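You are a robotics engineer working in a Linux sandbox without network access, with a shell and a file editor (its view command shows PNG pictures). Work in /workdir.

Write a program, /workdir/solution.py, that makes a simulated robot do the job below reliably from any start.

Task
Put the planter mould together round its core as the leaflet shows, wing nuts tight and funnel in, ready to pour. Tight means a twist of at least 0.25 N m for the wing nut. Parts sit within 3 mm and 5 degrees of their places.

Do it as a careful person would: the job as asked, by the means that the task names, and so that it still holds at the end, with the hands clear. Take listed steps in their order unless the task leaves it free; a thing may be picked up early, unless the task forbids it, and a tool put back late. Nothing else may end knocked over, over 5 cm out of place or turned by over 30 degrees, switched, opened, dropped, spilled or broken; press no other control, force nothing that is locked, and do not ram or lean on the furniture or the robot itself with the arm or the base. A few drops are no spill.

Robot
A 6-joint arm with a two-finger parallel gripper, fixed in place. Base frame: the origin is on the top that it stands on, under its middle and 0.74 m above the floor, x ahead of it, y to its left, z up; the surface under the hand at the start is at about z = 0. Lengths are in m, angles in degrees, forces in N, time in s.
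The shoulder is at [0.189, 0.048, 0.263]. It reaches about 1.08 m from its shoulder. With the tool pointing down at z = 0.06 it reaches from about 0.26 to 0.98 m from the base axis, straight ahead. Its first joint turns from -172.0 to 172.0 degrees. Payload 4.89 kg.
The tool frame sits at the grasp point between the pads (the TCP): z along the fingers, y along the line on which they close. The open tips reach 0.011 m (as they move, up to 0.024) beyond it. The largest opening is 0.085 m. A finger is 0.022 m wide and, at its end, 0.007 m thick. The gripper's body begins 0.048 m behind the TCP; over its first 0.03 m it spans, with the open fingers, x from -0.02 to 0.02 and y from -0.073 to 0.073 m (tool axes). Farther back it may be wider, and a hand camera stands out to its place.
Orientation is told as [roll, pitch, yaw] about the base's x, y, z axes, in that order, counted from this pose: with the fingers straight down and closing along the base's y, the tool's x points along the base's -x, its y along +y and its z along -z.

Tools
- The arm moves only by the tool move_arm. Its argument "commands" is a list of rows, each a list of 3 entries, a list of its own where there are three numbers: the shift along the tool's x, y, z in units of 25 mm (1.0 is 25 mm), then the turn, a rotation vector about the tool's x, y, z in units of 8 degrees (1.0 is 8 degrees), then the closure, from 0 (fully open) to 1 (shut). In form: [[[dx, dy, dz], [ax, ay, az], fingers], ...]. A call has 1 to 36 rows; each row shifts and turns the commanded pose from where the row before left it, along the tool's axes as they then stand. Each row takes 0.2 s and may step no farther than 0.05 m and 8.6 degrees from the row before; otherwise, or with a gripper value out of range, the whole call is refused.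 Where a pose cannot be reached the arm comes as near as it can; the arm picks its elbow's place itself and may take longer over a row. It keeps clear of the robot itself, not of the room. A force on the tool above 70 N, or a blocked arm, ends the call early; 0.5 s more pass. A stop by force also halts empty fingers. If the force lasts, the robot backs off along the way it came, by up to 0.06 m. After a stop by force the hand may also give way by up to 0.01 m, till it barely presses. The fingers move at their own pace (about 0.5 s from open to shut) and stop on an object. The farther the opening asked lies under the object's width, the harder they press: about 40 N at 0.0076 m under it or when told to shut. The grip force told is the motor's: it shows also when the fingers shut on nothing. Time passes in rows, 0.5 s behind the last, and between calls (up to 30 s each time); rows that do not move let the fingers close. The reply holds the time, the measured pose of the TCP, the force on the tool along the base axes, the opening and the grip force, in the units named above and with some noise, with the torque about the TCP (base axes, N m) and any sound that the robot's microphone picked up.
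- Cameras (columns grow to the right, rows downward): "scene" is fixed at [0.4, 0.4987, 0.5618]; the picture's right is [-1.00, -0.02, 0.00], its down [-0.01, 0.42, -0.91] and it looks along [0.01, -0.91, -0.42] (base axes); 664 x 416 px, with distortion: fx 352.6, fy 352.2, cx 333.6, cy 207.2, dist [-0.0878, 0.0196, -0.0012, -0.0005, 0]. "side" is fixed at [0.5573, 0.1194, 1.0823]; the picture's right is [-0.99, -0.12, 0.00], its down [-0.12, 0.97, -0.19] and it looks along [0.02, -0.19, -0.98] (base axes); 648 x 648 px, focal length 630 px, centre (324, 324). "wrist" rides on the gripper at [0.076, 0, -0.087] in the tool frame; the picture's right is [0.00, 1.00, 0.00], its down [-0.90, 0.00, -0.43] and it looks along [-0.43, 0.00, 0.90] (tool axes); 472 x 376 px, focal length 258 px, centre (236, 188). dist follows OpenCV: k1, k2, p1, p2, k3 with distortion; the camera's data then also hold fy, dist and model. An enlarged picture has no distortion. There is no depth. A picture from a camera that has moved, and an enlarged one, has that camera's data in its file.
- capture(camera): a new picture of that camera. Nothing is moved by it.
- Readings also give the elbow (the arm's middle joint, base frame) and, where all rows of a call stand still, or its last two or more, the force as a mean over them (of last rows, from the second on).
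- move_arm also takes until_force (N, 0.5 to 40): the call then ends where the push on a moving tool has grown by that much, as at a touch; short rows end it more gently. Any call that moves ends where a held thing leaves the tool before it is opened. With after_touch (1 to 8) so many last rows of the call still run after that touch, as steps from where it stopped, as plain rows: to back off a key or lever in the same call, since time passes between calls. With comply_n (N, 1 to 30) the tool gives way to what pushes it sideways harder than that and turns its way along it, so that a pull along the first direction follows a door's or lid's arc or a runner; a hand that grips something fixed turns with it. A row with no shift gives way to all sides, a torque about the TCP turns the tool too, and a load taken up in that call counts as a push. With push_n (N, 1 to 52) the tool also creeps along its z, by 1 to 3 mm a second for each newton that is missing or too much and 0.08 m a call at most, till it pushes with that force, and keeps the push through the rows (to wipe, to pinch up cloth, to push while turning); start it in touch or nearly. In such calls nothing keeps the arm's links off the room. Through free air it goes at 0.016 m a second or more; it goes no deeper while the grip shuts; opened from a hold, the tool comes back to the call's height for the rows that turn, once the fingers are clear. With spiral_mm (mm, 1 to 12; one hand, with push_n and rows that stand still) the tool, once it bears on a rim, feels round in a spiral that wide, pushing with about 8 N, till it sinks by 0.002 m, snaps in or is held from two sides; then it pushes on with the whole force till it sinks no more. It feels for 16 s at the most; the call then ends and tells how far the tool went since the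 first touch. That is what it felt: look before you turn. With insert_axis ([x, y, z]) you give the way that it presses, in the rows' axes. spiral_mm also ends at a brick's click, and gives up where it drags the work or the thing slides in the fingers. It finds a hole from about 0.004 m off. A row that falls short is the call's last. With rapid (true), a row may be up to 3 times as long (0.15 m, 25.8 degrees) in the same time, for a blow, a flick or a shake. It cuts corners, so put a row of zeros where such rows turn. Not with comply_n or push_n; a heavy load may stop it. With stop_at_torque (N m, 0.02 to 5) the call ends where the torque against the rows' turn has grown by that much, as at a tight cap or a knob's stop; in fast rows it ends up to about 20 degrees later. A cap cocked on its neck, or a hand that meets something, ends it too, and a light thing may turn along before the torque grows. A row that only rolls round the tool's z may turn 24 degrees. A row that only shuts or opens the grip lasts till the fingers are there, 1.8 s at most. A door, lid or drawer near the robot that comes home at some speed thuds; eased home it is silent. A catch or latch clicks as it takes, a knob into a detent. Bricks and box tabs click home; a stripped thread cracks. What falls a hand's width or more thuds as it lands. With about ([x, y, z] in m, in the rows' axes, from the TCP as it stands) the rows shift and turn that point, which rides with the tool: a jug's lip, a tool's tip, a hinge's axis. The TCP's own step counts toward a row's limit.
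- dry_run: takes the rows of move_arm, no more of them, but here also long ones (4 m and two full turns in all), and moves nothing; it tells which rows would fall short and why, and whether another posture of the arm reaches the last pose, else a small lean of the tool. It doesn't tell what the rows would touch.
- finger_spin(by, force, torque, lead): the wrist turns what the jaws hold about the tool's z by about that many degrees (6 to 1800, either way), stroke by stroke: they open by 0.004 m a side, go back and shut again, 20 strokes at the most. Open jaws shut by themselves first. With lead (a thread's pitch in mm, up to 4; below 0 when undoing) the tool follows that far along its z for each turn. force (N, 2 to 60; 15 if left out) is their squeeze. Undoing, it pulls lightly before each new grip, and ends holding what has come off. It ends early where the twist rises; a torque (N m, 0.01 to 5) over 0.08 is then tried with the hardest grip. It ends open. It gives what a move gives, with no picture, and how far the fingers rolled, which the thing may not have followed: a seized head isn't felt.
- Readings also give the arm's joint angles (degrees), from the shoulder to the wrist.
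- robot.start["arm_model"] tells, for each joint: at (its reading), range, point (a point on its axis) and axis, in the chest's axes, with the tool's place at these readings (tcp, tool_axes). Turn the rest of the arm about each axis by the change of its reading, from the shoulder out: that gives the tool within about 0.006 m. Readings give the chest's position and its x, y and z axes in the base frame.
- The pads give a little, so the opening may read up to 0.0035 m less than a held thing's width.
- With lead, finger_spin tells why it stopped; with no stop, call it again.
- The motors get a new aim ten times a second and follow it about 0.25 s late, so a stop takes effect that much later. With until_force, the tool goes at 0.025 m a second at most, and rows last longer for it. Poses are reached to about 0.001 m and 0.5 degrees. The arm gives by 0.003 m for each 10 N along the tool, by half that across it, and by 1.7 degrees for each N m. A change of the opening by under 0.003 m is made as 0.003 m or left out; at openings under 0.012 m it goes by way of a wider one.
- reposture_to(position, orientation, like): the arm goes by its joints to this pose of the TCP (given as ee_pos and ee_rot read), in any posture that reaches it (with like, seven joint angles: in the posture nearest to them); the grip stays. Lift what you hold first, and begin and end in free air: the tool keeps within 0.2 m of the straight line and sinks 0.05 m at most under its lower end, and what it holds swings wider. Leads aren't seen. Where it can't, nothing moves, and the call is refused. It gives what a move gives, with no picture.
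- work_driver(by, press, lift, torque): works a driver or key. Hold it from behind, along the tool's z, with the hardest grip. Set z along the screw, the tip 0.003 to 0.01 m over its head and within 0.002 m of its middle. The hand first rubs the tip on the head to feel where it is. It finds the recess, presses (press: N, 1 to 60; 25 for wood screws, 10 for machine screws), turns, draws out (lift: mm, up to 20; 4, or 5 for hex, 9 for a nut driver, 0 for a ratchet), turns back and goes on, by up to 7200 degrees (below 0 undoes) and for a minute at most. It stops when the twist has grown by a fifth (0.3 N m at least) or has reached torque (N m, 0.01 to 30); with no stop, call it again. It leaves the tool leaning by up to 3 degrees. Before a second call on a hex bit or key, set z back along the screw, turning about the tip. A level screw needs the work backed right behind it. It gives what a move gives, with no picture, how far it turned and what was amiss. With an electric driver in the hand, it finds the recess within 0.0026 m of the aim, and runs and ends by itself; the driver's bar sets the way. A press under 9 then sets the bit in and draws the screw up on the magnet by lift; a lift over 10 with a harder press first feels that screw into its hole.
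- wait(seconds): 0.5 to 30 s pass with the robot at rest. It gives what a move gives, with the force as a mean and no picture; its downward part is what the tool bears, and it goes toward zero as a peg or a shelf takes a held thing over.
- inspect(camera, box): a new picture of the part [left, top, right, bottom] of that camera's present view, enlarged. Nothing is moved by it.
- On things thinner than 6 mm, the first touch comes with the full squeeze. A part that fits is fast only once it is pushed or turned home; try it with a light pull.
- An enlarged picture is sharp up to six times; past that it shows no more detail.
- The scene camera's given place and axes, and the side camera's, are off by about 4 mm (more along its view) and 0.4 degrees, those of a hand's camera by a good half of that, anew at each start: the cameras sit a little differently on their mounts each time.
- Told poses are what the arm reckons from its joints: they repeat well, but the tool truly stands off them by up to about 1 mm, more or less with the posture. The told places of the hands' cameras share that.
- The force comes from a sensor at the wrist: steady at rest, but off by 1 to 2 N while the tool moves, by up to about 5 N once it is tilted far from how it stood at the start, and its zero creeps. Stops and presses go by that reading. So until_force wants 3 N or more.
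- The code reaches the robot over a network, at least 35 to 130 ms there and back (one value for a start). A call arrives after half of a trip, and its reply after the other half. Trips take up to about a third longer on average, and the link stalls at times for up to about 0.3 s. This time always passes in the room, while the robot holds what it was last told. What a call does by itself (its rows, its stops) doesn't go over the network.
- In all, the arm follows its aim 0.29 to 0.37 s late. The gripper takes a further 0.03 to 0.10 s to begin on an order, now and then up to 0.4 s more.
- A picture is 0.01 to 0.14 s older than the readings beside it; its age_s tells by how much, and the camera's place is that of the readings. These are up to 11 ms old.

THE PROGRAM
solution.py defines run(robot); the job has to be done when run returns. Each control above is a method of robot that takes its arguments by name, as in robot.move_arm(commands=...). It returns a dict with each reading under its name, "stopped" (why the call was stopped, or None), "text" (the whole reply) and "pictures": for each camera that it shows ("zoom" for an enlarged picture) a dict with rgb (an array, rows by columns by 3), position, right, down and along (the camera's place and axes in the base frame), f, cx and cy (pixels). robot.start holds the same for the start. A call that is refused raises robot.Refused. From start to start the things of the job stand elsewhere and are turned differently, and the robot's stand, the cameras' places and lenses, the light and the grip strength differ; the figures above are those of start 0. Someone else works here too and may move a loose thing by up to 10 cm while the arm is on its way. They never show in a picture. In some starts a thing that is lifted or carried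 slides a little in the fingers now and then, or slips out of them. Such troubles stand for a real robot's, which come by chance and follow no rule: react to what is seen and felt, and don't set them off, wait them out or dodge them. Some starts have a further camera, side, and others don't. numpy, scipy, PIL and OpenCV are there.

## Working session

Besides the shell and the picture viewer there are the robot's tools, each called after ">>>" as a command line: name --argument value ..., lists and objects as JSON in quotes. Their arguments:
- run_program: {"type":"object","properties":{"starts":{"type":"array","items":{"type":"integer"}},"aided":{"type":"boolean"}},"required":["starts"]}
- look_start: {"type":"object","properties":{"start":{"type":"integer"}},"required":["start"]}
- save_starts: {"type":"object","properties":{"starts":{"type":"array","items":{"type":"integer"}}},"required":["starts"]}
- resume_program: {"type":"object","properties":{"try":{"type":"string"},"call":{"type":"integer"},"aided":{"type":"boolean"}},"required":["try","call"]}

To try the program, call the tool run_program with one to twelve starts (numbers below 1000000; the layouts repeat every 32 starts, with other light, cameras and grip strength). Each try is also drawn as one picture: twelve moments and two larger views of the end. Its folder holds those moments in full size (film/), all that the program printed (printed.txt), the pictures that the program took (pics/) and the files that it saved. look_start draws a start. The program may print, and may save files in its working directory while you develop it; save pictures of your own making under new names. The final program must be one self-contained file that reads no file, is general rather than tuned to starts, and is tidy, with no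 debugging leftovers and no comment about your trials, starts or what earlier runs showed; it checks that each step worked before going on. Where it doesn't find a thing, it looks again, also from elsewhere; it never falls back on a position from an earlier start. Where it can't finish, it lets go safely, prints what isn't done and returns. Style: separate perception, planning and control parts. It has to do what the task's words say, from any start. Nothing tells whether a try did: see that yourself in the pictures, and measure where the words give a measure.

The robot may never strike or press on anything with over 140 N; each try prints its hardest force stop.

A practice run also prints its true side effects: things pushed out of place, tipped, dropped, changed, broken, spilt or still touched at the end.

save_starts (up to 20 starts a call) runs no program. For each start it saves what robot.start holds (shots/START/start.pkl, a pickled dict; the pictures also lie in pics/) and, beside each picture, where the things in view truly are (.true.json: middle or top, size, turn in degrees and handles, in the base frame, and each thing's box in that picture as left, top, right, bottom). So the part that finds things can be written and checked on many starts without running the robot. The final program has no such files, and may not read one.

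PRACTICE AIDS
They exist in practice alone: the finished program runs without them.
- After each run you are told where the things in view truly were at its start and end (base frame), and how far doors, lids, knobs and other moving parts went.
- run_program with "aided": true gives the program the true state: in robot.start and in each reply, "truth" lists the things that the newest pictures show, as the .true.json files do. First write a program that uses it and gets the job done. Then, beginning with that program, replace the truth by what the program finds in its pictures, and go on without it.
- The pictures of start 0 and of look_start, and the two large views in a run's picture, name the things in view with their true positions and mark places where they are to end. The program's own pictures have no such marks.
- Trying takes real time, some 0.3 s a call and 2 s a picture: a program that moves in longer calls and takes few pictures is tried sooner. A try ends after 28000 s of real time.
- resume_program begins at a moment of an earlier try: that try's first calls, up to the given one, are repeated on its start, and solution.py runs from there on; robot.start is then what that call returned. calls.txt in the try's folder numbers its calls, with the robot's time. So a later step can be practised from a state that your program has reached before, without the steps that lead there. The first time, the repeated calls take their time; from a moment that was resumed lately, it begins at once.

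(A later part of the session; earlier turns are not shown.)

```bash
cd /workdir && ls && wc -l src/*
```

```text
P.pkl
P2.pkl
P3.pkl
build.py
ctx.sh
dev
e.py
ed.py
geo
lg.sh
m_scene0.png
m_scene1.png
m_side0.png
m_side1.png
mont.py
o1.txt
o2.txt
pics
plan_all.sh
runs
shots
slips.py
snap
solution.py
src
st.sh
start0
t.py
t2.py
t_hue.py
t_leaf.py
t_list.py
t_plan.py
t_route.py
t_s2.py
t_stray.py
t_tr.py
truthlib.py
v.png
v1.png
v2.png
whyplan.py
whyroute.py
   179 src/a_geometry.py
   162 src/b_parts.py
   320 src/c1_pictures.py
   182 src/c2_recognition.py
   235 src/c3_world.py
    81 src/d_kinematics.py
   175 src/e1_space.py
   180 src/e2_grasps.py
    72 src/e3_seats.py
   128 src/f_arm.py
   184 src/g1_scout.py
   264 src/g2_hand.py
   136 src/h_job.py
  2298 total
```

```bash
cd /workdir && cat src/h_job.py
```

```text
# ======================================================================================
# The job
# ======================================================================================

class Job:
    """Works through the leaflet's steps; after a mishap it frees the hand, looks again and tries anew."""

    ATTEMPTS = 14

    def __init__(self, robot):
        self.scout, self.seats = Scout(robot), leaflet_steps()
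        self.arm, self.world, self.hand = self.scout.arm, self.scout.world, Hand(self.scout)
        self.driver, self.shunned, self.awkward, self.used_spots, self.doubted = NutDriver(self.scout), [], [], [], []

    @property
    def open_seats(self):
        return [seat for seat in self.seats if seat not in self.world.seated]

    def run(self):
        try:
            self.persist(self.prepare, 3)
            for seat in self.seats:
                self.shunned, self.awkward, self.used_spots, self.scout.used_views = [], [], [], []
                self.persist(lambda: self.advance(seat), self.ATTEMPTS)
        except Missing as reason:
            print(f"Stopped: {reason}. Not in place: {', '.join(seat.kind.name for seat in self.open_seats)}.")
        else:
            print("The mould is assembled, the wing nuts are tight and the funnel is in.")
        self.stand_clear()

    def persist(self, action, attempts):
        for _ in range(attempts):
            try:
                if action():
                    return
            except Mishap as mishap:
                print(f"Trying again: {mishap}.")
                self.recover()
        raise Missing("too many attempts failed")

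    def prepare(self):
        self.scout.survey()
        return True

    def advance(self, last):
        """Brings a part a step nearer to the first open seat; whether all seats up to the given one are filled."""
        world = self.world
        self.scout.find_plate()
        if world.lost:
            self.clear_up()
        while self.doubted and not world.on_trial:
            world.on_trial = (self.doubted[0], world.seated.pop(self.doubted.pop(0)))
            self.confirm()
        if not world.on_trial:
            self.fetch(self.open_seats[0])
        if world.on_trial and world.on_trial[0].kind is NUT:
            self.driver.screw_down(world.on_trial[0])
        elif world.on_trial:
            self.confirm()
        return not set(self.open_seats) & set(self.seats[:self.seats.index(last) + 1])

    def clear_up(self):
        """Finds the lost part. One lost at the mould may have knocked what stands free there out of its place."""
        world = self.world
        if np.linalg.norm((world.lost.centre - world.plate.centre)[:2]) < 0.15 and world.lost.kind in (SIDE, COLLAR):
            self.doubted = [seat for seat in world.seated if seat.kind is SIDE]
        self.scout.find_lost()

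    def fetch(self, seat):
        """Puts a part into the seat, or down where it can be taken better."""
        world, hand = self.world, self.hand
        part = self.scout.find(seat.kind, self.rank)
        space = self.scout.space(but=part)
        spots = free_spots(world.floor, space, part, self.used_spots[-2:])
        plan = Planner(space, part, seat.goals(world.plate), spots, self.shunned).first_transfer()
        if plan is None:
            self.awkward.append(part.centre)
            part.stray = True
            raise Mishap(f"there is no way to take the {seat.kind.name}")
        grasp, stop = plan
        self.shunned.append(part.pose @ grasp.tool)
        hand.pick(part, grasp)
        if stop.grasps is not None:
            hand.set_down(stop.pose)
            self.shunned, self.used_spots = [], self.used_spots + [stop.pose[:2, 3]]
            return
        place = inverse(world.plate.pose) @ stop.pose
        try:
            hand.insert(seat, place)
        except Mishap:
            if not hand.gripping and np.linalg.norm((hand.part.pose - stop.pose)[:2, 3]) < 0.03:
                world.on_trial = (seat, place)
            raise
        hand.let_go(grasp.pinch)
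        world.on_trial = (seat, place)

    def rank(self, part):
        troubles = sum(np.linalg.norm(part.centre - place) < 0.03 for place in self.awkward)
        in_the_way = np.linalg.norm((part.centre - self.world.plate.centre)[:2]) < 0.1
        return troubles - 2.5 * in_the_way + np.linalg.norm(part.centre - self.arm.pose[:3, 3])

    def confirm(self):
        """Counts the part on trial as seated if it shows in its place, else as lost."""
        world, scout = self.world, self.scout
        for view in range(3):
            if view:
                scout.go_to_see(world.newest.centre, 0.2, used=scout.used_views)
                if not world.locate_mould(scout.eyes.wide(), world.newest):
                    raise Mishap("the mould is not where it was seen")
            scout.used_views.append(apply(self.arm.pose, scout.eyes.mount[:3, 3]))
            part, goal = world.newest, world.newest
            spread = leeway(1.5, 1.5, 1.5, 1.5, 1.5, 2 if part.kind.period else 0)
            shows = locate([part], scout.eyes.close(part.points), spread, world.things())
            if shows and np.linalg.norm(part.centre - goal.centre) < 2.5 * MM and gap(part.pose, goal.pose)[1] < 4:
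                return world.accept(world.on_trial[1])
        world.lost, world.on_trial = goal, None
        raise Mishap(f"the {part.kind.name} does not sit in its place")

    def recover(self):
        if self.hand.holding and self.world.on_trial:
            self.hand.let_go(self.hand.grasp.pinch)
        elif self.hand.holding:
            self.hand.put_back()

    def stand_clear(self):
        try:
            if self.world.plate:
                self.scout.go_to_see(self.world.plate.centre, 0.45)
        except Mishap as mishap:
            print(mishap)


def run(robot):
    Job(robot).run()
```

```bash
cd /workdir && cat src/g1_scout.py src/g2_hand.py
```

```text
# ======================================================================================
# Control: looking for things
# ======================================================================================

class Scout:
    """Carries the camera about to keep the world up to date."""

    def __init__(self, robot):
        self.arm, self.kinematics, self.world = Arm(robot), Kinematics(robot.start), World()
        self.eyes = Eyes(robot, self.arm)
        self.used_views, self.checked = [], []

    def space(self, but=None):
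        return Space(self.kinematics, self.world.clouds(but), self.world.wall)

    def travel(self, pose, opening, load=None):
        legs = Router(self.space(), opening, load).route(self.arm.aim, pose)
        if legs is None:
            raise Mishap("no free way")
        self.arm.travel(legs)

    def go_to_see(self, target, distance, **wishes):
        """Brings a target into view; whether there is a way."""
        space = self.space()
        for pose in itertools.islice(viewpoints(space, self.eyes.mount, target, distance, self.arm.joints, **wishes), 3):
            legs = Router(space, self.arm.opening).route(self.arm.aim, pose)
            if legs:
                try:
                    self.arm.travel(legs)
                    return True
                except Mishap as mishap:
                    print(f"Looking from elsewhere: {mishap}.")
        return False

    def survey(self):
        """Maps the table from high above, finds the leaflet, the plate and the parts, and calibrates the camera."""
        floor, base, space = self.world.floor, self.kinematics.base, self.space()
        azimuth, pictures = heading(self.arm.pose[:3, 3] - base), []
        waiting = [a for a in wrap(azimuth + 30.0 * np.arange(-5, 6)) if space.admits(outlook(base, a), FULL_OPENING, 0.01)]
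        over_table = waiting
        while over_table:
            azimuth = min(over_table, key=lambda a: abs(a - azimuth))
            waiting.remove(azimuth)
            self.travel(outlook(base, azimuth), self.arm.opening)
            pictures.append(self.eyes.wide())
            floor.add_bare(pictures[-1])
            ahead = np.array([base + 0.5 * turn("z", a)[:3, 0] for a in waiting]).reshape(-1, 3)
            over_table = list(itertools.compress(waiting, floor.at(floor.inside(0), ahead)))
        self.world.place_leaflet(pictures)
        floor.foreign = floor.inside(0.015) & ~floor.bare
        for picture in pictures:
            floor.foreign &= ~floor.cells_of(picture, hidden_by(picture, self.world.things()) & ~picture.hand_mask)
        self.sweep(0.45, lambda: False)
        self.find_plate()
        self.calibrate()
        self.world.place_leaflet(pictures)

    def calibrate(self):
        """Corrects the camera's told place by looking at the plate from several sides."""
        plate, tools, pictures = self.world.plate, [], []
        first = np.copysign(120, -self.arm.joints[5])
        for roll, distance in ((first / 2, 0.5), (first, 0.22), (0, 0.22), (-first, 0.22)):
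            if self.go_to_see(plate.pose[:3, 3] + 0.04 * UP, distance, rolls=roll + np.array([-20, 0, 20])):
                tools.append(self.arm.pose)
                pictures.append(self.eyes.close(plate.points))
        plate.pose[2, 3] = 0.0
        fit = Fit([plate], pictures, leeway(4, 4, 1, 0, 0, 2), self.world.scattered,
                  lens_spread=np.r_[leeway(2.5, 2.5, 3, 0.3, 0.3, 0.3), 0.003])
        if len(pictures) < 2 or fit.score < 0.6:
            self.world.plate_lost = True
            raise Mishap("the plate is not where it was seen")
        self.eyes.align(tools, pictures)
        self.eyes.lens += fit.lens_change
        plate.pose = fit.poses[0]

    def sweep(self, distance, done, everywhere=False, kind=None):
        """Looks at whatever is unknown on the table, or at all of it, till done() holds; also for strays of a kind."""
        floor, (normal, offset) = self.world.floor, self.world.wall
        x, y, _ = floor.cells.transpose(2, 0, 1)
        waiting = floor.near(self.kinematics.base, 1.12) & (floor.cells @ normal < offset)
        waiting &= (x > PLINTH.vertices[:, 0].max()) | (np.abs(y - PLINTH.vertices[:, 1].mean()) > 0.2)
        while not done():
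            wanted = waiting & ((floor.inside(0.02) if everywhere else floor.occupied) | floor.frontier)
            target = floor.densest(wanted, 0.4 * distance, self.arm.pose[:3, 3])
            if target is None:
                return
            waiting &= ~floor.near(target, 0.2 * distance)
            if self.go_to_see(target, distance, used=self.used_views):
                picture = self.world.observe(self.eyes)
                sharp = ~widened(np.pad(picture.hand_mask[1:-1, 1:-1], 1, constant_values=True), 25)
                waiting &= ~(floor.cells_of(picture, sharp) & floor.near(target, 0.8 * distance))
                if kind and not done():
                    self.follow_traces(kind, picture)

    def search(self, kind, done):
        """Looks ever closer and more widely for a part of a kind, till done() holds; whether it does."""
        self.sweep(0.3, done)
        for distance in (0.42, 0.3):
            self.checked = []
            if kind is not PLATE:
                self.look_round(self.world.plate.centre, kind, done)
            self.sweep(distance, done, True, None if kind is PLATE else kind)
        return done()

    def look_round(self, place, kind, done):
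        """Looks at a place from several sides, till done() holds."""
        used = []
        while len(used) < 3 and not done() and self.go_to_see(place, 0.33, used=used):
            picture = self.world.observe(self.eyes)
            used.append(picture.eye)
            if not done():
                self.follow_traces(kind, picture)

    def follow_traces(self, kind, picture):
        """Looks closely at whatever has a kind's colour in a picture and is not yet known, till it finds such a part."""
        world = self.world
        witness = Witness(picture, kind, world.things())
        for place in witness.places(world.floor.region(picture) | np.isfinite(witness.depth))[:3]:
            if all(np.linalg.norm((place - other)[:2]) > 0.04 for other in self.checked):
                self.checked.append(place)
                part = self.stray_at(kind, place)
                if part and part.grade > (0.55 if kind is NUT else 0.66):
                    world.add_stray(part)
                    return

    def stray_at(self, kind, place, but=None):
        """The part of a kind that shows best near a place from several sides, in whatever attitude; or None."""
        witnesses, known = [], self.world.things(but)
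        for margin in (0.05, 0.04, 0.015, 0.015):
            if self.go_to_see(place, 0.2 + kind.radius, used=[witness.picture.eye for witness in witnesses], size=0.03):
                picture = self.eyes.close(place + kind.radius * np.vstack([np.eye(3), -np.eye(3)]), margin)
                witnesses.append(Witness(picture, kind, known))
                place = meeting_point(witnesses, place, kind.radius)
        if sum(witness.traces.any() for witness in witnesses) < 2:
            return None
        return recognise_stray(witnesses, kind, known, place)

    def find_plate(self):
        world = self.world
        if world.plate_lost and world.plate and self.go_to_see(world.plate.centre, 0.35):
            if not world.locate_mould(self.eyes.wide(), world.newest):
                world.observe(self.eyes)
        if not self.search(PLATE, lambda: not world.plate_lost):
            raise Missing("the plate was not found")

    def find_lost(self):
        """Looks for the part that has got away, first where it was last."""
        world, kind, self.checked = self.world, self.world.lost.kind, []
        count = len(world.loose_of(kind))
        self.look_round(world.lost.centre, kind, lambda: len(world.loose_of(kind)) > count)
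        world.lost = None
        self.search(kind, lambda: len(world.loose_of(kind)) > count)

    def find(self, kind, rank):
        """The best ranked loose part of a kind, as it shows from near by."""
        world = self.world
        for _ in range(8):
            self.find_plate()
            if not self.search(kind, lambda: world.loose_of(kind)):
                world.forget_loose()
                if not self.search(kind, lambda: world.loose_of(kind)):
                    raise Missing(f"a {kind.name} was not found")
            part = min(world.loose_of(kind), key=rank)
            if not self.go_to_see(part.centre, 0.28, used=self.used_views, size=part.kind.radius + 0.03):
                raise Mishap(f"the {kind.name} is out of sight")
            self.used_views.append(apply(self.arm.pose, self.eyes.mount[:3, 3]))
            seen = world.examine(self.eyes, part)
            if seen is None:
                world.lost = part
                self.find_lost()
            elif not world.plate_lost:
                return seen if seen.stray or seen.grade > (0.45 if kind is NUT else 0.65) else self.second_look(seen)
        raise Mishap(f"the {kind.name} does not show clearly")

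    def second_look(self, part):
        """A part that shows poorly as it would lie on the table may lean on something."""
        stray = self.stray_at(part.kind, part.centre, but=part)
        if stray is None or stray.grade < part.grade + 0.1 or np.linalg.norm(stray.centre - part.centre) > 0.04:
            return part
        self.world.loose.remove(part)
        self.world.add_stray(stray)
        return stray


# ======================================================================================
# Control: taking parts up, setting them down and seating them
# ======================================================================================

class Hand:
    """Moves one part at a time. While it holds one, `hold` is that part's pose in the tool frame."""

    OVER_STUDS = 0.15

    def __init__(self, scout):
        self.scout, self.arm, self.eyes, self.world = scout, scout.arm, scout.eyes, scout.world
        self.holding, self.grasp, self.hold, self.origin = False, None, None, None

    @property
    def part(self):
        return Part(self.grasp.kind, self.arm.pose @ self.hold)

    @property
    def gripping(self):
        return self.holding and self.arm.width > 0.6 * self.grasp.pinch.width

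    def pick(self, part, grasp):
        arm, planned, pinch = self.arm, part.pose, grasp.pinch
        arm.opening = pinch.opening
        self.scout.travel(backed_off(part.pose @ grasp.tool, Planner.APPROACH), arm.opening)
        if not locate([part], self.eyes.close(part.points), play_of(part, 2.5, 3), self.world.things(but=part)):
            raise Mishap(f"the {part.kind.name} is not where it was seen")
        if max(np.divide(gap(planned, part.pose), (0.006, 10))) > 1:
            raise Mishap(f"the {part.kind.name} lies otherwise than planned for")
        grasp = min((other for other in grasps_of(part) if other.pinch is pinch),
                    key=lambda other: gap(other.tool, grasp.tool)[1], default=grasp)
        tool = part.pose @ grasp.tool
        if arm.go(backed_off(tool, 0.045), backed_off(tool, 0.02), step=0.005, until_force=8) or arm.go(
                arm.steered(tool), step=0.004, until_force=8):
            self.let_go(pinch)
            raise Mishap(f"the hand met something on its way to the {part.kind.name}")
        if not self._shut_on(pinch, part.points[:, 2].min() * part.stray):
            self.let_go(pinch)
            raise Mishap(f"the fingers did not close on the {part.kind.name} as planned")
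        self.holding, self.grasp, self.hold, self.origin = True, grasp, inverse(arm.pose) @ part.pose, arm.aim
        self.world.loose.remove(part)
        if self._move(shift(z=0.025) @ arm.aim, step=0.008, **({"until_force": 15} if part.stray else {})):
            raise Mishap(f"the {part.kind.name} is caught on something")

    def _shut_on(self, pinch, ground):
        """Whether the fingers stop where they should. They reach farther as they shut, so near the ground they feel for it."""
        arm, planned, openings = self.arm, self.arm.pose, [0]
        spread, shut = (apply(arm.pose, box_corners(*hand_boxes(width)))[:2, :, 2].min() for width in (arm.width, pinch.width))
        if shut < ground + 3 * MM:
            touched = arm.go(shift(z=ground - spread - 5 * MM) @ arm.aim, step=1.5 * MM, until_force=4)
            arm.settle(shift(z=spread - shut + 0.6 * MM) @ arm.pose if touched else planned)
            openings.insert(0, pinch.width - 6 * MM)
        for opening in openings:
            arm.grip(opening)
            if abs(arm.width - pinch.width) > 4 * MM:
                return False
        return True

    def set_down(self, goal):
        """Sets the held part on the table, the same way up as in the goal as far as there is room for that."""
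        self._carry(shift(z=0.03) @ goal)
        self._look_at_held()
        part, space = self.part, self.scout.space()
        levelled = swung(part.pose, part.pose[:3, :3] @ goal[2, :3], UP)
        for pose in straight(part.pose, levelled, degrees=3)[::-1] + [part.pose]:
            pose = shift(z=-apply(pose, part.kind.points)[:, 2].min()) @ pose
            if space.admits(shift(z=2.5 * MM) @ pose @ inverse(self.hold), self.grasp.pinch.opening, 2 * MM):
                break
        self._steer(shift(z=0.01) @ pose)
        self._move(self._aim_for(shift(z=-3 * MM) @ pose), step=0.002, until_force=5)
        if self.part.points[:, 2].min() > 5 * MM:
            raise Mishap(f"the {part.kind.name} met something above the table")
        self.world.loose.append(self.part)
        self.let_go(self.grasp.pinch)

    def insert(self, seat, place):
        """Lowers the held part into its seat, at a place in the plate's frame, till it rests; keeps hold of it."""
        low = seat.entry + Planner.HOVER
        if self.OVER_STUDS - place[2, 3] > low + 0.025:
            self._carry(shift(z=self.OVER_STUDS - place[2, 3]) @ self.world.plate.pose @ place)
            self._look_at_both()
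        for force in (8, 15, 25):
            self._carry(shift(z=low) @ self.world.plate.pose @ place)
            self._look_at_both()
            goal = self.world.plate.pose @ place
            if not self.scout.space().admits(goal @ inverse(self.hold), self.grasp.pinch.width + 0.008, 0.5 * MM):
                raise Mishap(f"the {seat.kind.name} has slid too far in the fingers")
            self._lower(seat, goal, low, min(force, 8) if seat.kind is NUT else force)
            if self.part.pose[2, 3] - goal[2, 3] < (2.5 if seat.kind is NUT else 1.5) * MM:
                return
            self._move(self._aim_for(shift(z=low) @ goal), step=0.008)
        raise Mishap(f"the {seat.kind.name} does not go into its place")

    def _lower(self, seat, goal, height, force):
        """A side piece comes down a little outside its place, clear of its neighbours, and is then drawn in."""
        outward = shift(*goal[:3, 0] * 3 * MM) if seat.kind is SIDE else np.eye(4)
        self._steer(shift(z=height) @ outward @ goal)
        way = [shift(z=7 * MM) @ outward @ goal, shift(z=6 * MM) @ goal] if seat.kind is SIDE else []
        if not way or not self._move(*map(self._aim_for, way), step=0.005, until_force=force):
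            self._move(self._aim_for(shift(z=-2.5 * MM) @ goal), step=0.002, until_force=force)

    def let_go(self, pinch):
        self.arm.grip(pinch.opening)
        self.holding = False
        self.arm.go(backed_off(self.arm.aim, Planner.APPROACH), step=0.012)

    def put_back(self):
        """Lowers what is still held where it came from, or else where the hand is, till it touches, and lets it go."""
        arm, kind = self.arm, self.grasp.kind
        if arm.width > 3 * MM:
            try:
                if np.linalg.norm((self.part.centre - self.world.plate.centre)[:2]) < 0.12:
                    arm.go(shift(z=max(0.01, self.OVER_STUDS - self.part.points[:, 2].min())) @ arm.aim)
                self._carry(shift(z=0.04) @ self.origin @ self.hold)
            except Mishap as mishap:
                print(f"Setting it down here: {mishap}.")
        if arm.width > 3 * MM:
            arm.go(shift(z=self.origin[2, 3] - arm.aim[2, 3] - 2 * MM) @ arm.aim, step=0.004, until_force=5)
        self.world.lost = self.part if self.gripping else Part(kind, kind.lying(0, *self.part.centre[:2], 0))
        if arm.width > 3 * MM:
            self.let_go(self.grasp.pinch)
        self.holding, arm.opening = False, self.grasp.pinch.opening

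    def _aim_for(self, pose):
        return self.arm.steered(pose @ inverse(self.hold))

    def _move(self, *poses, **options):
        stopped = self.arm.go(*poses, **options)
        self._check_grip(None if "until_force" in options else stopped)
        return stopped

    def _check_grip(self, stopped):
        if not self.gripping:
            raise Mishap(f"the {self.grasp.kind.name} slipped out of the fingers")
        if stopped:
            raise Mishap(f"stopped with the {self.grasp.kind.name}: {stopped}")

    def _carry(self, pose):
        self.scout.travel(pose @ inverse(self.hold), self.grasp.pinch.width, apply(self.hold, self.grasp.kind.points[::3]))

    def _steer(self, pose):
        self._check_grip(self.arm.settle(pose @ inverse(self.hold)))

    def _look_at_held(self):
        """Finds how the part sits in the fingers; whether it shows there."""
        picture = self.eyes.close(self.part.points)
        part = self.part
        pads = self.arm.pose @ shift(z=finger_reach(self.arm.width) - 0.006)
        spun = part.kind.period or self.grasp.slant > 3 or part.kind is COLLAR
        shows = locate([part], picture, leeway(2, 0.7, 2, 1.5, 4, 2 if spun else 0), self.world.things(), about=pads)
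        self.hold = inverse(picture.tool) @ part.pose
        return shows

    def _look_at_both(self):
        if not self._look_at_held():
            raise Mishap(f"the {self.grasp.kind.name} does not show between the fingers")
        if not self.world.locate_mould(self.eyes.wide(), self.part):
            raise Mishap("the mould is not where it was seen")


# ======================================================================================
# Control: screwing a wing nut down
# ======================================================================================

class NutDriver:
    """Takes a nut that sits on its stud by the hub, and runs it down in half turns."""

    THREAD, PRESS, HOVER, WIDE = 7.2 * MM, 1.5 * MM, 0.04, 0.054
    LAST_ROLL, TIGHT = 90.0, 0.5

    def __init__(self, scout):
        self.scout, self.arm, self.eyes, self.world = scout, scout.arm, scout.eyes, scout.world
        self.lean = np.eye(4)

    def screw_down(self, seat):
        self._choose_lean(seat)
        wings = heading((self.world.plate.pose @ self._look(seat))[:3, 0])
        self._tighten(seat, wings)
        place = self._look(seat)
        if seat.pose[2, 3] - place[2, 3] < self.THREAD - 3 * MM:
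            raise Mishap("the wing nut is stiff before it is down")
        self.world.accept(seat.pose @ shift(z=-self.THREAD) @ turn("z", heading(place[:3, 0])))

    def _tool(self, seat, wings):
        """The pose in which the pads take the hub, with their tips just above the clamp bar."""
        hub = (self.world.plate.pose @ seat.pose)[:3, 3] + (9 * MM - self.THREAD) * UP
        return shift(*hub) @ self.lean @ shift(z=finger_reach(0.017) - 4.5 * MM) @ turn("z", wings) @ TOOL_DOWN

    def _hover(self, seat, roll):
        outward = heading((self.world.plate.pose @ seat.pose)[:3, 3] - self.scout.kinematics.base)
        return backed_off(self._tool(seat, outward + roll), self.HOVER)

    def _choose_lean(self, seat):
        """The hand stands upright over the stud, or leans as little as the arm needs to get there."""
        space = self.scout.space()
        for angle, way in itertools.product(range(9), range(0, 360, 30)):
            self.lean = turn("z", way) @ turn("y", angle) @ turn("z", -way)
            if space.admits(self._hover(seat, 0), self.WIDE, 2 * MM):
                return
        raise Mishap("the stud is out of reach")

    def _look(self, seat):
        """The nut's place on its stud, as it shows from above."""
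        world = self.world
        self.arm.opening = self.WIDE
        for roll in (0, 70, -70):
            self.scout.travel(self._hover(seat, roll), self.WIDE)
            if not world.locate_mould(self.eyes.wide(), world.newest):
                raise Mishap("the mould is not where it was seen")
            middle = world.plate.pose @ seat.pose @ shift(z=-self.THREAD / 2)
            nuts = [Part(NUT, middle @ turn("z", yaw)) for yaw in range(0, 180, 30)]
            picture = self.eyes.close(np.vstack([nut.points for nut in nuts]))
            fit = max((Fit([nut], [picture], leeway(0.6, 0.6, 3, 2, 2, 10), world.things()) for nut in nuts),
                      key=lambda fit: fit.score)
            if fit.score > 0.5:
                world.on_trial = (seat, inverse(world.plate.pose) @ fit.poses[0])
                return world.on_trial[1]
        world.lost, world.on_trial = world.newest, None
        raise Mishap("the wing nut is not on its stud")

    def _tighten(self, seat, wings):
        """Turns the nut, whose wings have the given heading, till it is tight."""
        arm = self.arm
        tool = self._tool(seat, heading(arm.pose[:3, 1]) - 90)
        arm.go(arm.steered(backed_off(tool, self.HOVER)))
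        if arm.go(arm.steered(tool), step=0.005, until_force=8):
            raise Mishap("the hand met something on its way to the wing nut")
        axis = arm.steered(tool)[:3, 3]
        for _ in range(30):
            arm.go(frame(arm.aim[:3, :3], axis), step=0.004)
            self._roll(wrap(arm.joints[5] + heading(arm.pose[:3, 0]) - wings + 75, 180) - 75 - arm.joints[5], 22.5)
            idle_force, idle_torque = arm.force, arm.torque[2]
            arm.grip(0)
            if not 0.013 < arm.width < 0.023:
                arm.grip(self.WIDE)
                raise Mishap("the fingers did not close on the wing nut's hub")
            arm.go(shift(z=-self.PRESS) @ arm.aim)
            stopped = self._roll(self.LAST_ROLL - arm.joints[5], 12, stop_at_torque=0.15)
            axis[:2] += np.clip(0.1 * (arm.force - idle_force)[:2], -1, 1) * MM
            tight = stopped and self._pull_tight(idle_torque)
            wings = heading(arm.pose[:3, 0])
            arm.grip(self.WIDE)
            if tight:
                return
        raise Mishap("the wing nut does not come tight")

    def _pull_tight(self, idle_torque):
        """Turns on in small steps while the nut resists; whether its twist came to what is wanted."""
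        arm, high = self.arm, 0
        for step in range(20):
            arm.follow([arm.aim @ turn("z", 3.5)] * 3)
            twist_now = arm.torque[2] - idle_torque
            high = high + 1 if twist_now > self.TIGHT - 0.05 else 0
            if high == 2 or twist_now > self.TIGHT + 0.15:
                return True
            if arm.joints[5] > 165 or (step > 2 and twist_now < 0.1):
                break
        return False

    def _roll(self, degrees, step, **options):
        angles = np.linspace(0, degrees, int(abs(degrees) / step) + 2)[1:]
        return self.arm.follow([self.arm.aim @ turn("z", angle) for angle in angles], **options)
```

```bash
cd /workdir && cat src/e2_grasps.py src/e3_seats.py
```

```text
# ======================================================================================
# Planning: grasps, and the transfers that bring a part to its place
# ======================================================================================

class Pinch:
    """Where the pads may take a part (mm): the middle, the line of closing, the width there, how far the
    tips go past the middle, the play when open, the most slant against the part's axis, a cost, and how far
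    below the middle the part has a ledge."""

    def __init__(self, middle, across, width, depth, play, slant=180, cost=0, ledge=np.inf):
        self.middle, self.across = np.array(middle, float) * MM, np.array(across, float)
        self.width, self.depth, self.opening = width * MM, depth * MM, min((width + play) * MM, FULL_OPENING)
        self.slant, self.cost, self.ledge = slant, cost, ledge * MM


def directions(count, first=0.0, full=180.0):
    return [turn("z", first + k * full / count)[:3, 0] for k in range(count)]


PINCHES = {
    FOOT: [Pinch((0, 0, 18), way, 50.3, 6, 14, ledge=7) for way in directions(4, 22.5)],
    CORE: [Pinch((0, 0, 51), way, 12, 8, 20) for way in directions(12)]
    + [Pinch((0, 0, 26), way, 35, 9, 20, cost=25) for way in directions(12)],
    SIDE: [Pinch((-0.5, 0, 60.5), (1, 0, 0), 19, 5, 12, slant=2),
           Pinch((-0.5, 0, 57), (1, 0, 0), 20, 8, 20, slant=40, cost=25, ledge=9),
           Pinch((-0.5, 0, 38), (0, 1, 0), 64.8, 8, 18, cost=30),
           Pinch((-0.5, 0, 16), (0, 1, 0), 64.8, 8, 18, cost=60),
           Pinch((0, 0, 33), (0, 0, 1), 66, 7, 14, cost=60)]
    + [Pinch((-2.7, 15 * side, 57), (0.924, 0.383 * side, 0), 16.6, 8, 22, slant=55, cost=25, ledge=9) for side in (1, -1)],
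    COLLAR: [Pinch(44.6 * way + 28 * UP, way, 6.9, 6.5, 16, slant=55) for way in directions(24, full=360)],
    BAR: [Pinch((x, 0, 8), (0, 1, 0), 33.7, 5.5, 20, cost=abs(x) / 2) for x in (0, 25, -25, 50, -50)],
    NUT: [Pinch((0, 0, 14.5), turn("y", angle)[:3, 0], 42, 8, 14, cost=4 * abs(angle)) for angle in (0, -12, 12)],
    FUNNEL: [Pinch((0, 0, 41), way, 52, 8, 18) for way in directions(12)],
}


class Grasp:
    """A pinch and the tool's pose in the part's frame."""

    def __init__(self, kind, pinch, tool):
        self.kind, self.pinch, self.tool = kind, pinch, tool
        self.slant = np.degrees(np.arccos(np.clip(-tool[2, 2], -1, 1)))

    @property
    def load(self):
        return apply(inverse(self.tool), self.kind.points[::3])

    @cached_property
    def fits(self):
        """Whether the hand, open and shut, keeps clear of the part that it takes."""
        points = apply(inverse(self.tool), self.kind.points)
        wide, shut = (distances_to_hand(points, w) for w in (self.pinch.opening, self.pinch.width))
        return wide.min() > 2.5 * MM and shut[2:].min() > 4 * MM


def grasps_of(part):
    """The ways to take a part as it lies: from above or tilted about the line of closing, which is level unless
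    the part is a stray one. Close to the ground or a ledge, a tilted hand takes it with the lower corners of its pads.
    """
    kind, pose, local, ground, grasps = part.kind, part.pose, inverse(part.pose), part.points[:, 2].min(), []
    for pinch in PINCHES[kind]:
        across, middle = pose[:3, :3] @ pinch.across, apply(pose, pinch.middle)
        slope = 90 - angle_between(across, UP)
        if abs(slope) > (50 if part.stray else 18.6):
            continue
        above = frame(pos=middle) @ turn("z", heading(across) - 90) @ turn("x", slope * part.stray) @ TOOL_DOWN
        height = min(middle[2] - ground, pinch.ledge if pose[2, 2] > 0.8 else np.inf) - 1.6 * MM
        for tilt in range(-60, 61, 2 if kind is NUT else 5):
            c, s = np.cos(np.radians(tilt)), abs(np.sin(np.radians(tilt))) + 1e-9
            depth = min(pinch.depth, max((height - PAD_HALF * s) / c, 0.9 * height / (s + c)))
            inside = min(PAD_HALF, (height - depth * c + 1e-9) / s)
            tool = above @ turn("y", tilt) @ shift(np.sign(tilt) * (PAD_HALF - inside), 0, depth - finger_reach(pinch.width))
            if min(depth, inside) > 3.3 * MM:
                grasps += [Grasp(kind, pinch, local @ tool @ turn("z", roll)) for roll in (0, 180)]
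    return [grasp for grasp in grasps if grasp.slant <= grasp.pinch.slant]


def backed_off(tool, distance):
    return tool @ shift(z=-distance)


class Stop:
    """A pose for a part to be taken from or put in: how far above it the part is clear of everything,
    how far the tool may be tilted there, and the ways to take the part from there."""

    def __init__(self, pose, entry=0.0, tilt=65, cost=0.0, grasps=None):
        self.pose, self.entry, self.tilt, self.cost, self.grasps = pose, entry, tilt, cost, grasps


class Planner:
    """Finds a grasp that suits both where a part lies and where it is to go, by way of the table if need be."""

    APPROACH, HOVER, EFFORT = 0.055, 0.008, 6000
    STEADY_RESTS = {CORE: [0, 1], SIDE: [0, 1, 2, 3], NUT: [0, 1], FUNNEL: [1, 2]}

    def __init__(self, space, part, goals, spots, shunned=()):
        self.space, self.goals, self.shunned = space, goals, list(shunned)
        self.start = Stop(part.pose, entry=0.017, grasps=grasps_of(part))
        self.stages, self.ratings, self.onward, self.effort = [], {}, {}, 0
        for rest in self.STEADY_RESTS.get(part.kind, [0]):
            grasps = grasps_of(Part(part.kind, part.kind.rests[rest]))
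            self.stages += [Stop(part.kind.lying(rest, x, y, yaw), cost=8 * rank + 10 * rest, grasps=grasps)
                            for rank, (x, y) in enumerate(spots) for yaw in range(0, 360, 30)]

    def first_transfer(self):
        """(grasp, stop) for the first of as few transfers as may be; None if there is no way."""
        for count in (1, 2, 3):
            for _ in range(4):
                found = self._transfer(self.start, count, choices=10)
                if found is None:
                    break
                grasp, stop = found
                lifted, hovering = (shift(z=s.entry + self.HOVER) @ s.pose @ grasp.tool for s in (self.start, stop))
                if Router(self.space, grasp.pinch.width, grasp.load).route(lifted, hovering):
                    return found
                self.shunned.append(self.start.pose @ grasp.tool)
        return None

    def _leads_on(self, stage, count):
        if (stage, count) not in self.onward:
            self.onward[stage, count] = count == 0 or self._transfer(stage, count, choices=1) is not None
        return self.onward[stage, count]

    def _transfer(self, start, count, choices):
        """The best of the first few pairs of grasp and stop from which the goal is reached in count transfers."""
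        grasps, stops = start.grasps, self.goals if count == 1 else self.stages
        if not grasps or not stops:
            return None
        tools = np.array([grasp.tool for grasp in grasps])
        picks, places = start.pose @ tools, np.array([stop.pose for stop in stops])[:, None] @ tools
        costs = self._awkwardness(picks, start.tilt) + self._awkwardness(places, np.array([[stop.tilt] for stop in stops]))
        costs += [grasp.pinch.cost for grasp in grasps] + np.array([[stop.cost] for stop in stops])
        costs += np.random.default_rng(0).random(costs.shape)
        for tool in self.shunned:
            costs += [60 * (gap(pick, tool)[1] < 20) for pick in picks]
        found = [(np.inf, None)]
        for j, i in zip(*np.unravel_index(np.argsort(costs, axis=None), costs.shape)):
            if costs[j, i] >= min(cost for cost, _ in found) or len(found) > choices:
                break
            if self.onward.get((stops[j], count - 1), True) and self.ratings.get((grasps[i], stops[j]), True):
                taking = self._rating(grasps[i], start)
                putting = taking and self._rating(grasps[i], stops[j])
                if putting and self._leads_on(stops[j], count - 1):
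                    swing = 0.04 * abs(taking[1][5] - putting[1][5])
                    found.append((costs[j, i] + taking[0] + putting[0] + swing, (grasps[i], stops[j])))
        return min(found, key=lambda entry: entry[0])[1]

    @staticmethod
    def _awkwardness(tools, most_tilt):
        """The cost of tool poses for being tilted, the more so with the camera on the lower side."""
        share = np.degrees(np.arccos(np.clip(-tools[..., 2, 2], -1, 1))) / most_tilt
        return np.where(share > 1, np.inf, 65 * share * (1 + share) + 40 * np.maximum(-tools[..., 2, 0], 0) ** 2)

    def _rating(self, grasp, stop):
        if (grasp, stop) not in self.ratings:
            self.ratings[grasp, stop] = self._rate(grasp, stop)
        return self.ratings[grasp, stop]

    def _rate(self, grasp, stop):
        """A penalty for being cramped or stretched, and the joint angles; None if the hand cannot get there."""
        tool, opening = stop.pose @ grasp.tool, grasp.pinch.opening
        heights = apply(tool, box_corners(*hand_boxes(opening)))[..., 2]
        if heights[:2].min() < 1.0 * MM or heights[2:].min() < 4 * MM:
            return None
        poses = [tool, shift(z=stop.entry + self.HOVER) @ tool, backed_off(tool, 0.02), backed_off(tool, self.APPROACH)]
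        solutions = list(itertools.takewhile(lambda joints: joints is not None,
                                             (self.space.kinematics.solve(pose, margin=6.0) for pose in poses)))
        if len(solutions) < len(poses) or self.effort > self.EFFORT:
            return None
        self.effort += 1
        least = 1.0
        for joints in solutions:
            fingers, rest = self.space.room(joints, opening)
            if fingers < 0.9 * MM or rest < 4 * MM:
                return None
            least = min(least, rest)
        stretch = max(0.0, 30 - min(joints[2] for joints in solutions))
        return (1500 * max(0.0, 0.02 - least) + stretch, solutions[0]) if grasp.fits else None


# ======================================================================================
# Planning: the leaflet's steps, places to look from and places to set a part down
# ======================================================================================

class Seat:
    """A part's place in the plate's frame (mm), and the height above which the part is clear of the mould."""

    def __init__(self, kind, x, height, entry, yaw=0):
        self.kind, self.entry = kind, (entry - height) * MM
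        self.pose = turn("z", yaw) @ shift(x * MM, 0, height * MM)

    def goals(self, plate):
        """All poses in which the part fills this seat."""
        step, tilt = (15, 110) if self.kind is NUT else (self.kind.period or 15, 65)
        return [Stop(plate.pose @ self.pose @ turn("z", yaw), self.entry, tilt) for yaw in range(0, 360, step)]


def leaflet_steps():
    return [Seat(FOOT, 0, 17, 20),
            Seat(CORE, 0, 39, 50),
            *(Seat(SIDE, SIDE_RADIUS, 25, 99, yaw) for yaw in (45, 135, 225, 315)),
            Seat(COLLAR, 0, 73, 99),
            Seat(BAR, 0, 107.2, 133),
            *(Seat(NUT, x, 128.2, 133) for x in (-80, 80)),
            Seat(FUNNEL, 0, 107.6, 121)]


def outlook(base, azimuth):
    """A high pose from which the camera sees a wide sector of the table."""
    return shift(*base[:2]) @ turn("z", azimuth) @ shift(0.37, 0, 0.54) @ turn("y", 4) @ TOOL_DOWN


def viewpoints(space, mount, target, distance, now, rolls=range(-165, 180, 30), used=(), size=0.09):
    """Free tool poses that show a target of some size beside the fingers; best are those that are upright, near by and not used yet."""
    kinematics, found = space.kinematics, []
    for roll, lean, aside in itertools.product(rolls, (0, -20, 20, -35, 35), (0, -20, 20)):
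        tool = turn("z", heading(target - kinematics.base)) @ turn("y", lean) @ turn("x", aside) @ turn("z", roll) @ TOOL_DOWN
        camera = tool @ mount
        sight = unit(camera[:3, 2] - 0.2 * camera[:3, 1])
        place = target - camera[:3, 3] - distance * sight
        tool = shift(*place[:2], max(place[2], 0.15)) @ tool
        joints = kinematics.solve(tool, margin=6.0)
        if joints is not None:
            line = target - np.linspace(size, distance - 0.05, 12)[:, None] * sight
            cost = angle_between(sight, -UP) + 0.5 * np.hypot(lean, aside) + 0.06 * np.abs(joints - now).sum()
            cost += 40 * sum(angle_between(eye - target, -sight) < 16 for eye in used)
            cost += 100 * np.clip(2 - space.tree.query(line)[0].min() / 0.012, 0, 1)
            cost += 100 * (distance_to_links(line, *(column[:5] for column in kinematics.chain(joints)[1])) < 0.02)
            found.append((cost, tool, joints))
    for _, tool, joints in sorted(found, key=lambda entry: entry[0]):
        if min(space.room(joints, FULL_OPENING)) > 0.02:
            yield tool


def free_spots(floor, space, part, used):
    """A few places on the table to set a part down: far from everything, and open to the hand from many sides."""
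    free = floor.inside(0.06) & ~widened(~floor.bare & ~floor.near(part.centre, part.kind.radius + 0.015), 0.02 / floor.CELL)
    spots, base, (normal, offset) = floor.cells[::8, ::8][free[::8, ::8]], space.kinematics.base, space.wall
    spots = spots[np.abs(np.linalg.norm((spots - base)[:, :2], axis=1) - 0.55) < 0.2]
    room = np.minimum(cKDTree(space.cloud[:, :2]).query(spots[:, :2])[0], offset - spots @ normal)
    rated, chosen = [], []
    for spot, free_round in zip(spots, room):
        above = shift(*spot[:2], 0.07) @ turn("z", heading(spot - base))
        if free_round > max(0.055, part.kind.radius + 0.02) and space.admits(above @ TOOL_DOWN, 0.05, 0.015):
            sides = sum(space.admits(above @ turn(axis, lean) @ TOOL_DOWN, 0.05, 0.015) for axis in "xy" for lean in (-45, 45))
            rated.append((min(free_round, 0.14) + 0.02 * sides - 0.08 * np.linalg.norm(spot - part.centre), spot[:2]))
    for _, spot in sorted(rated, key=lambda entry: -entry[0]):
        if all(np.linalg.norm(spot - other) > 0.1 for other in chosen + used):
            chosen.append(spot)
    return chosen[:4]
```

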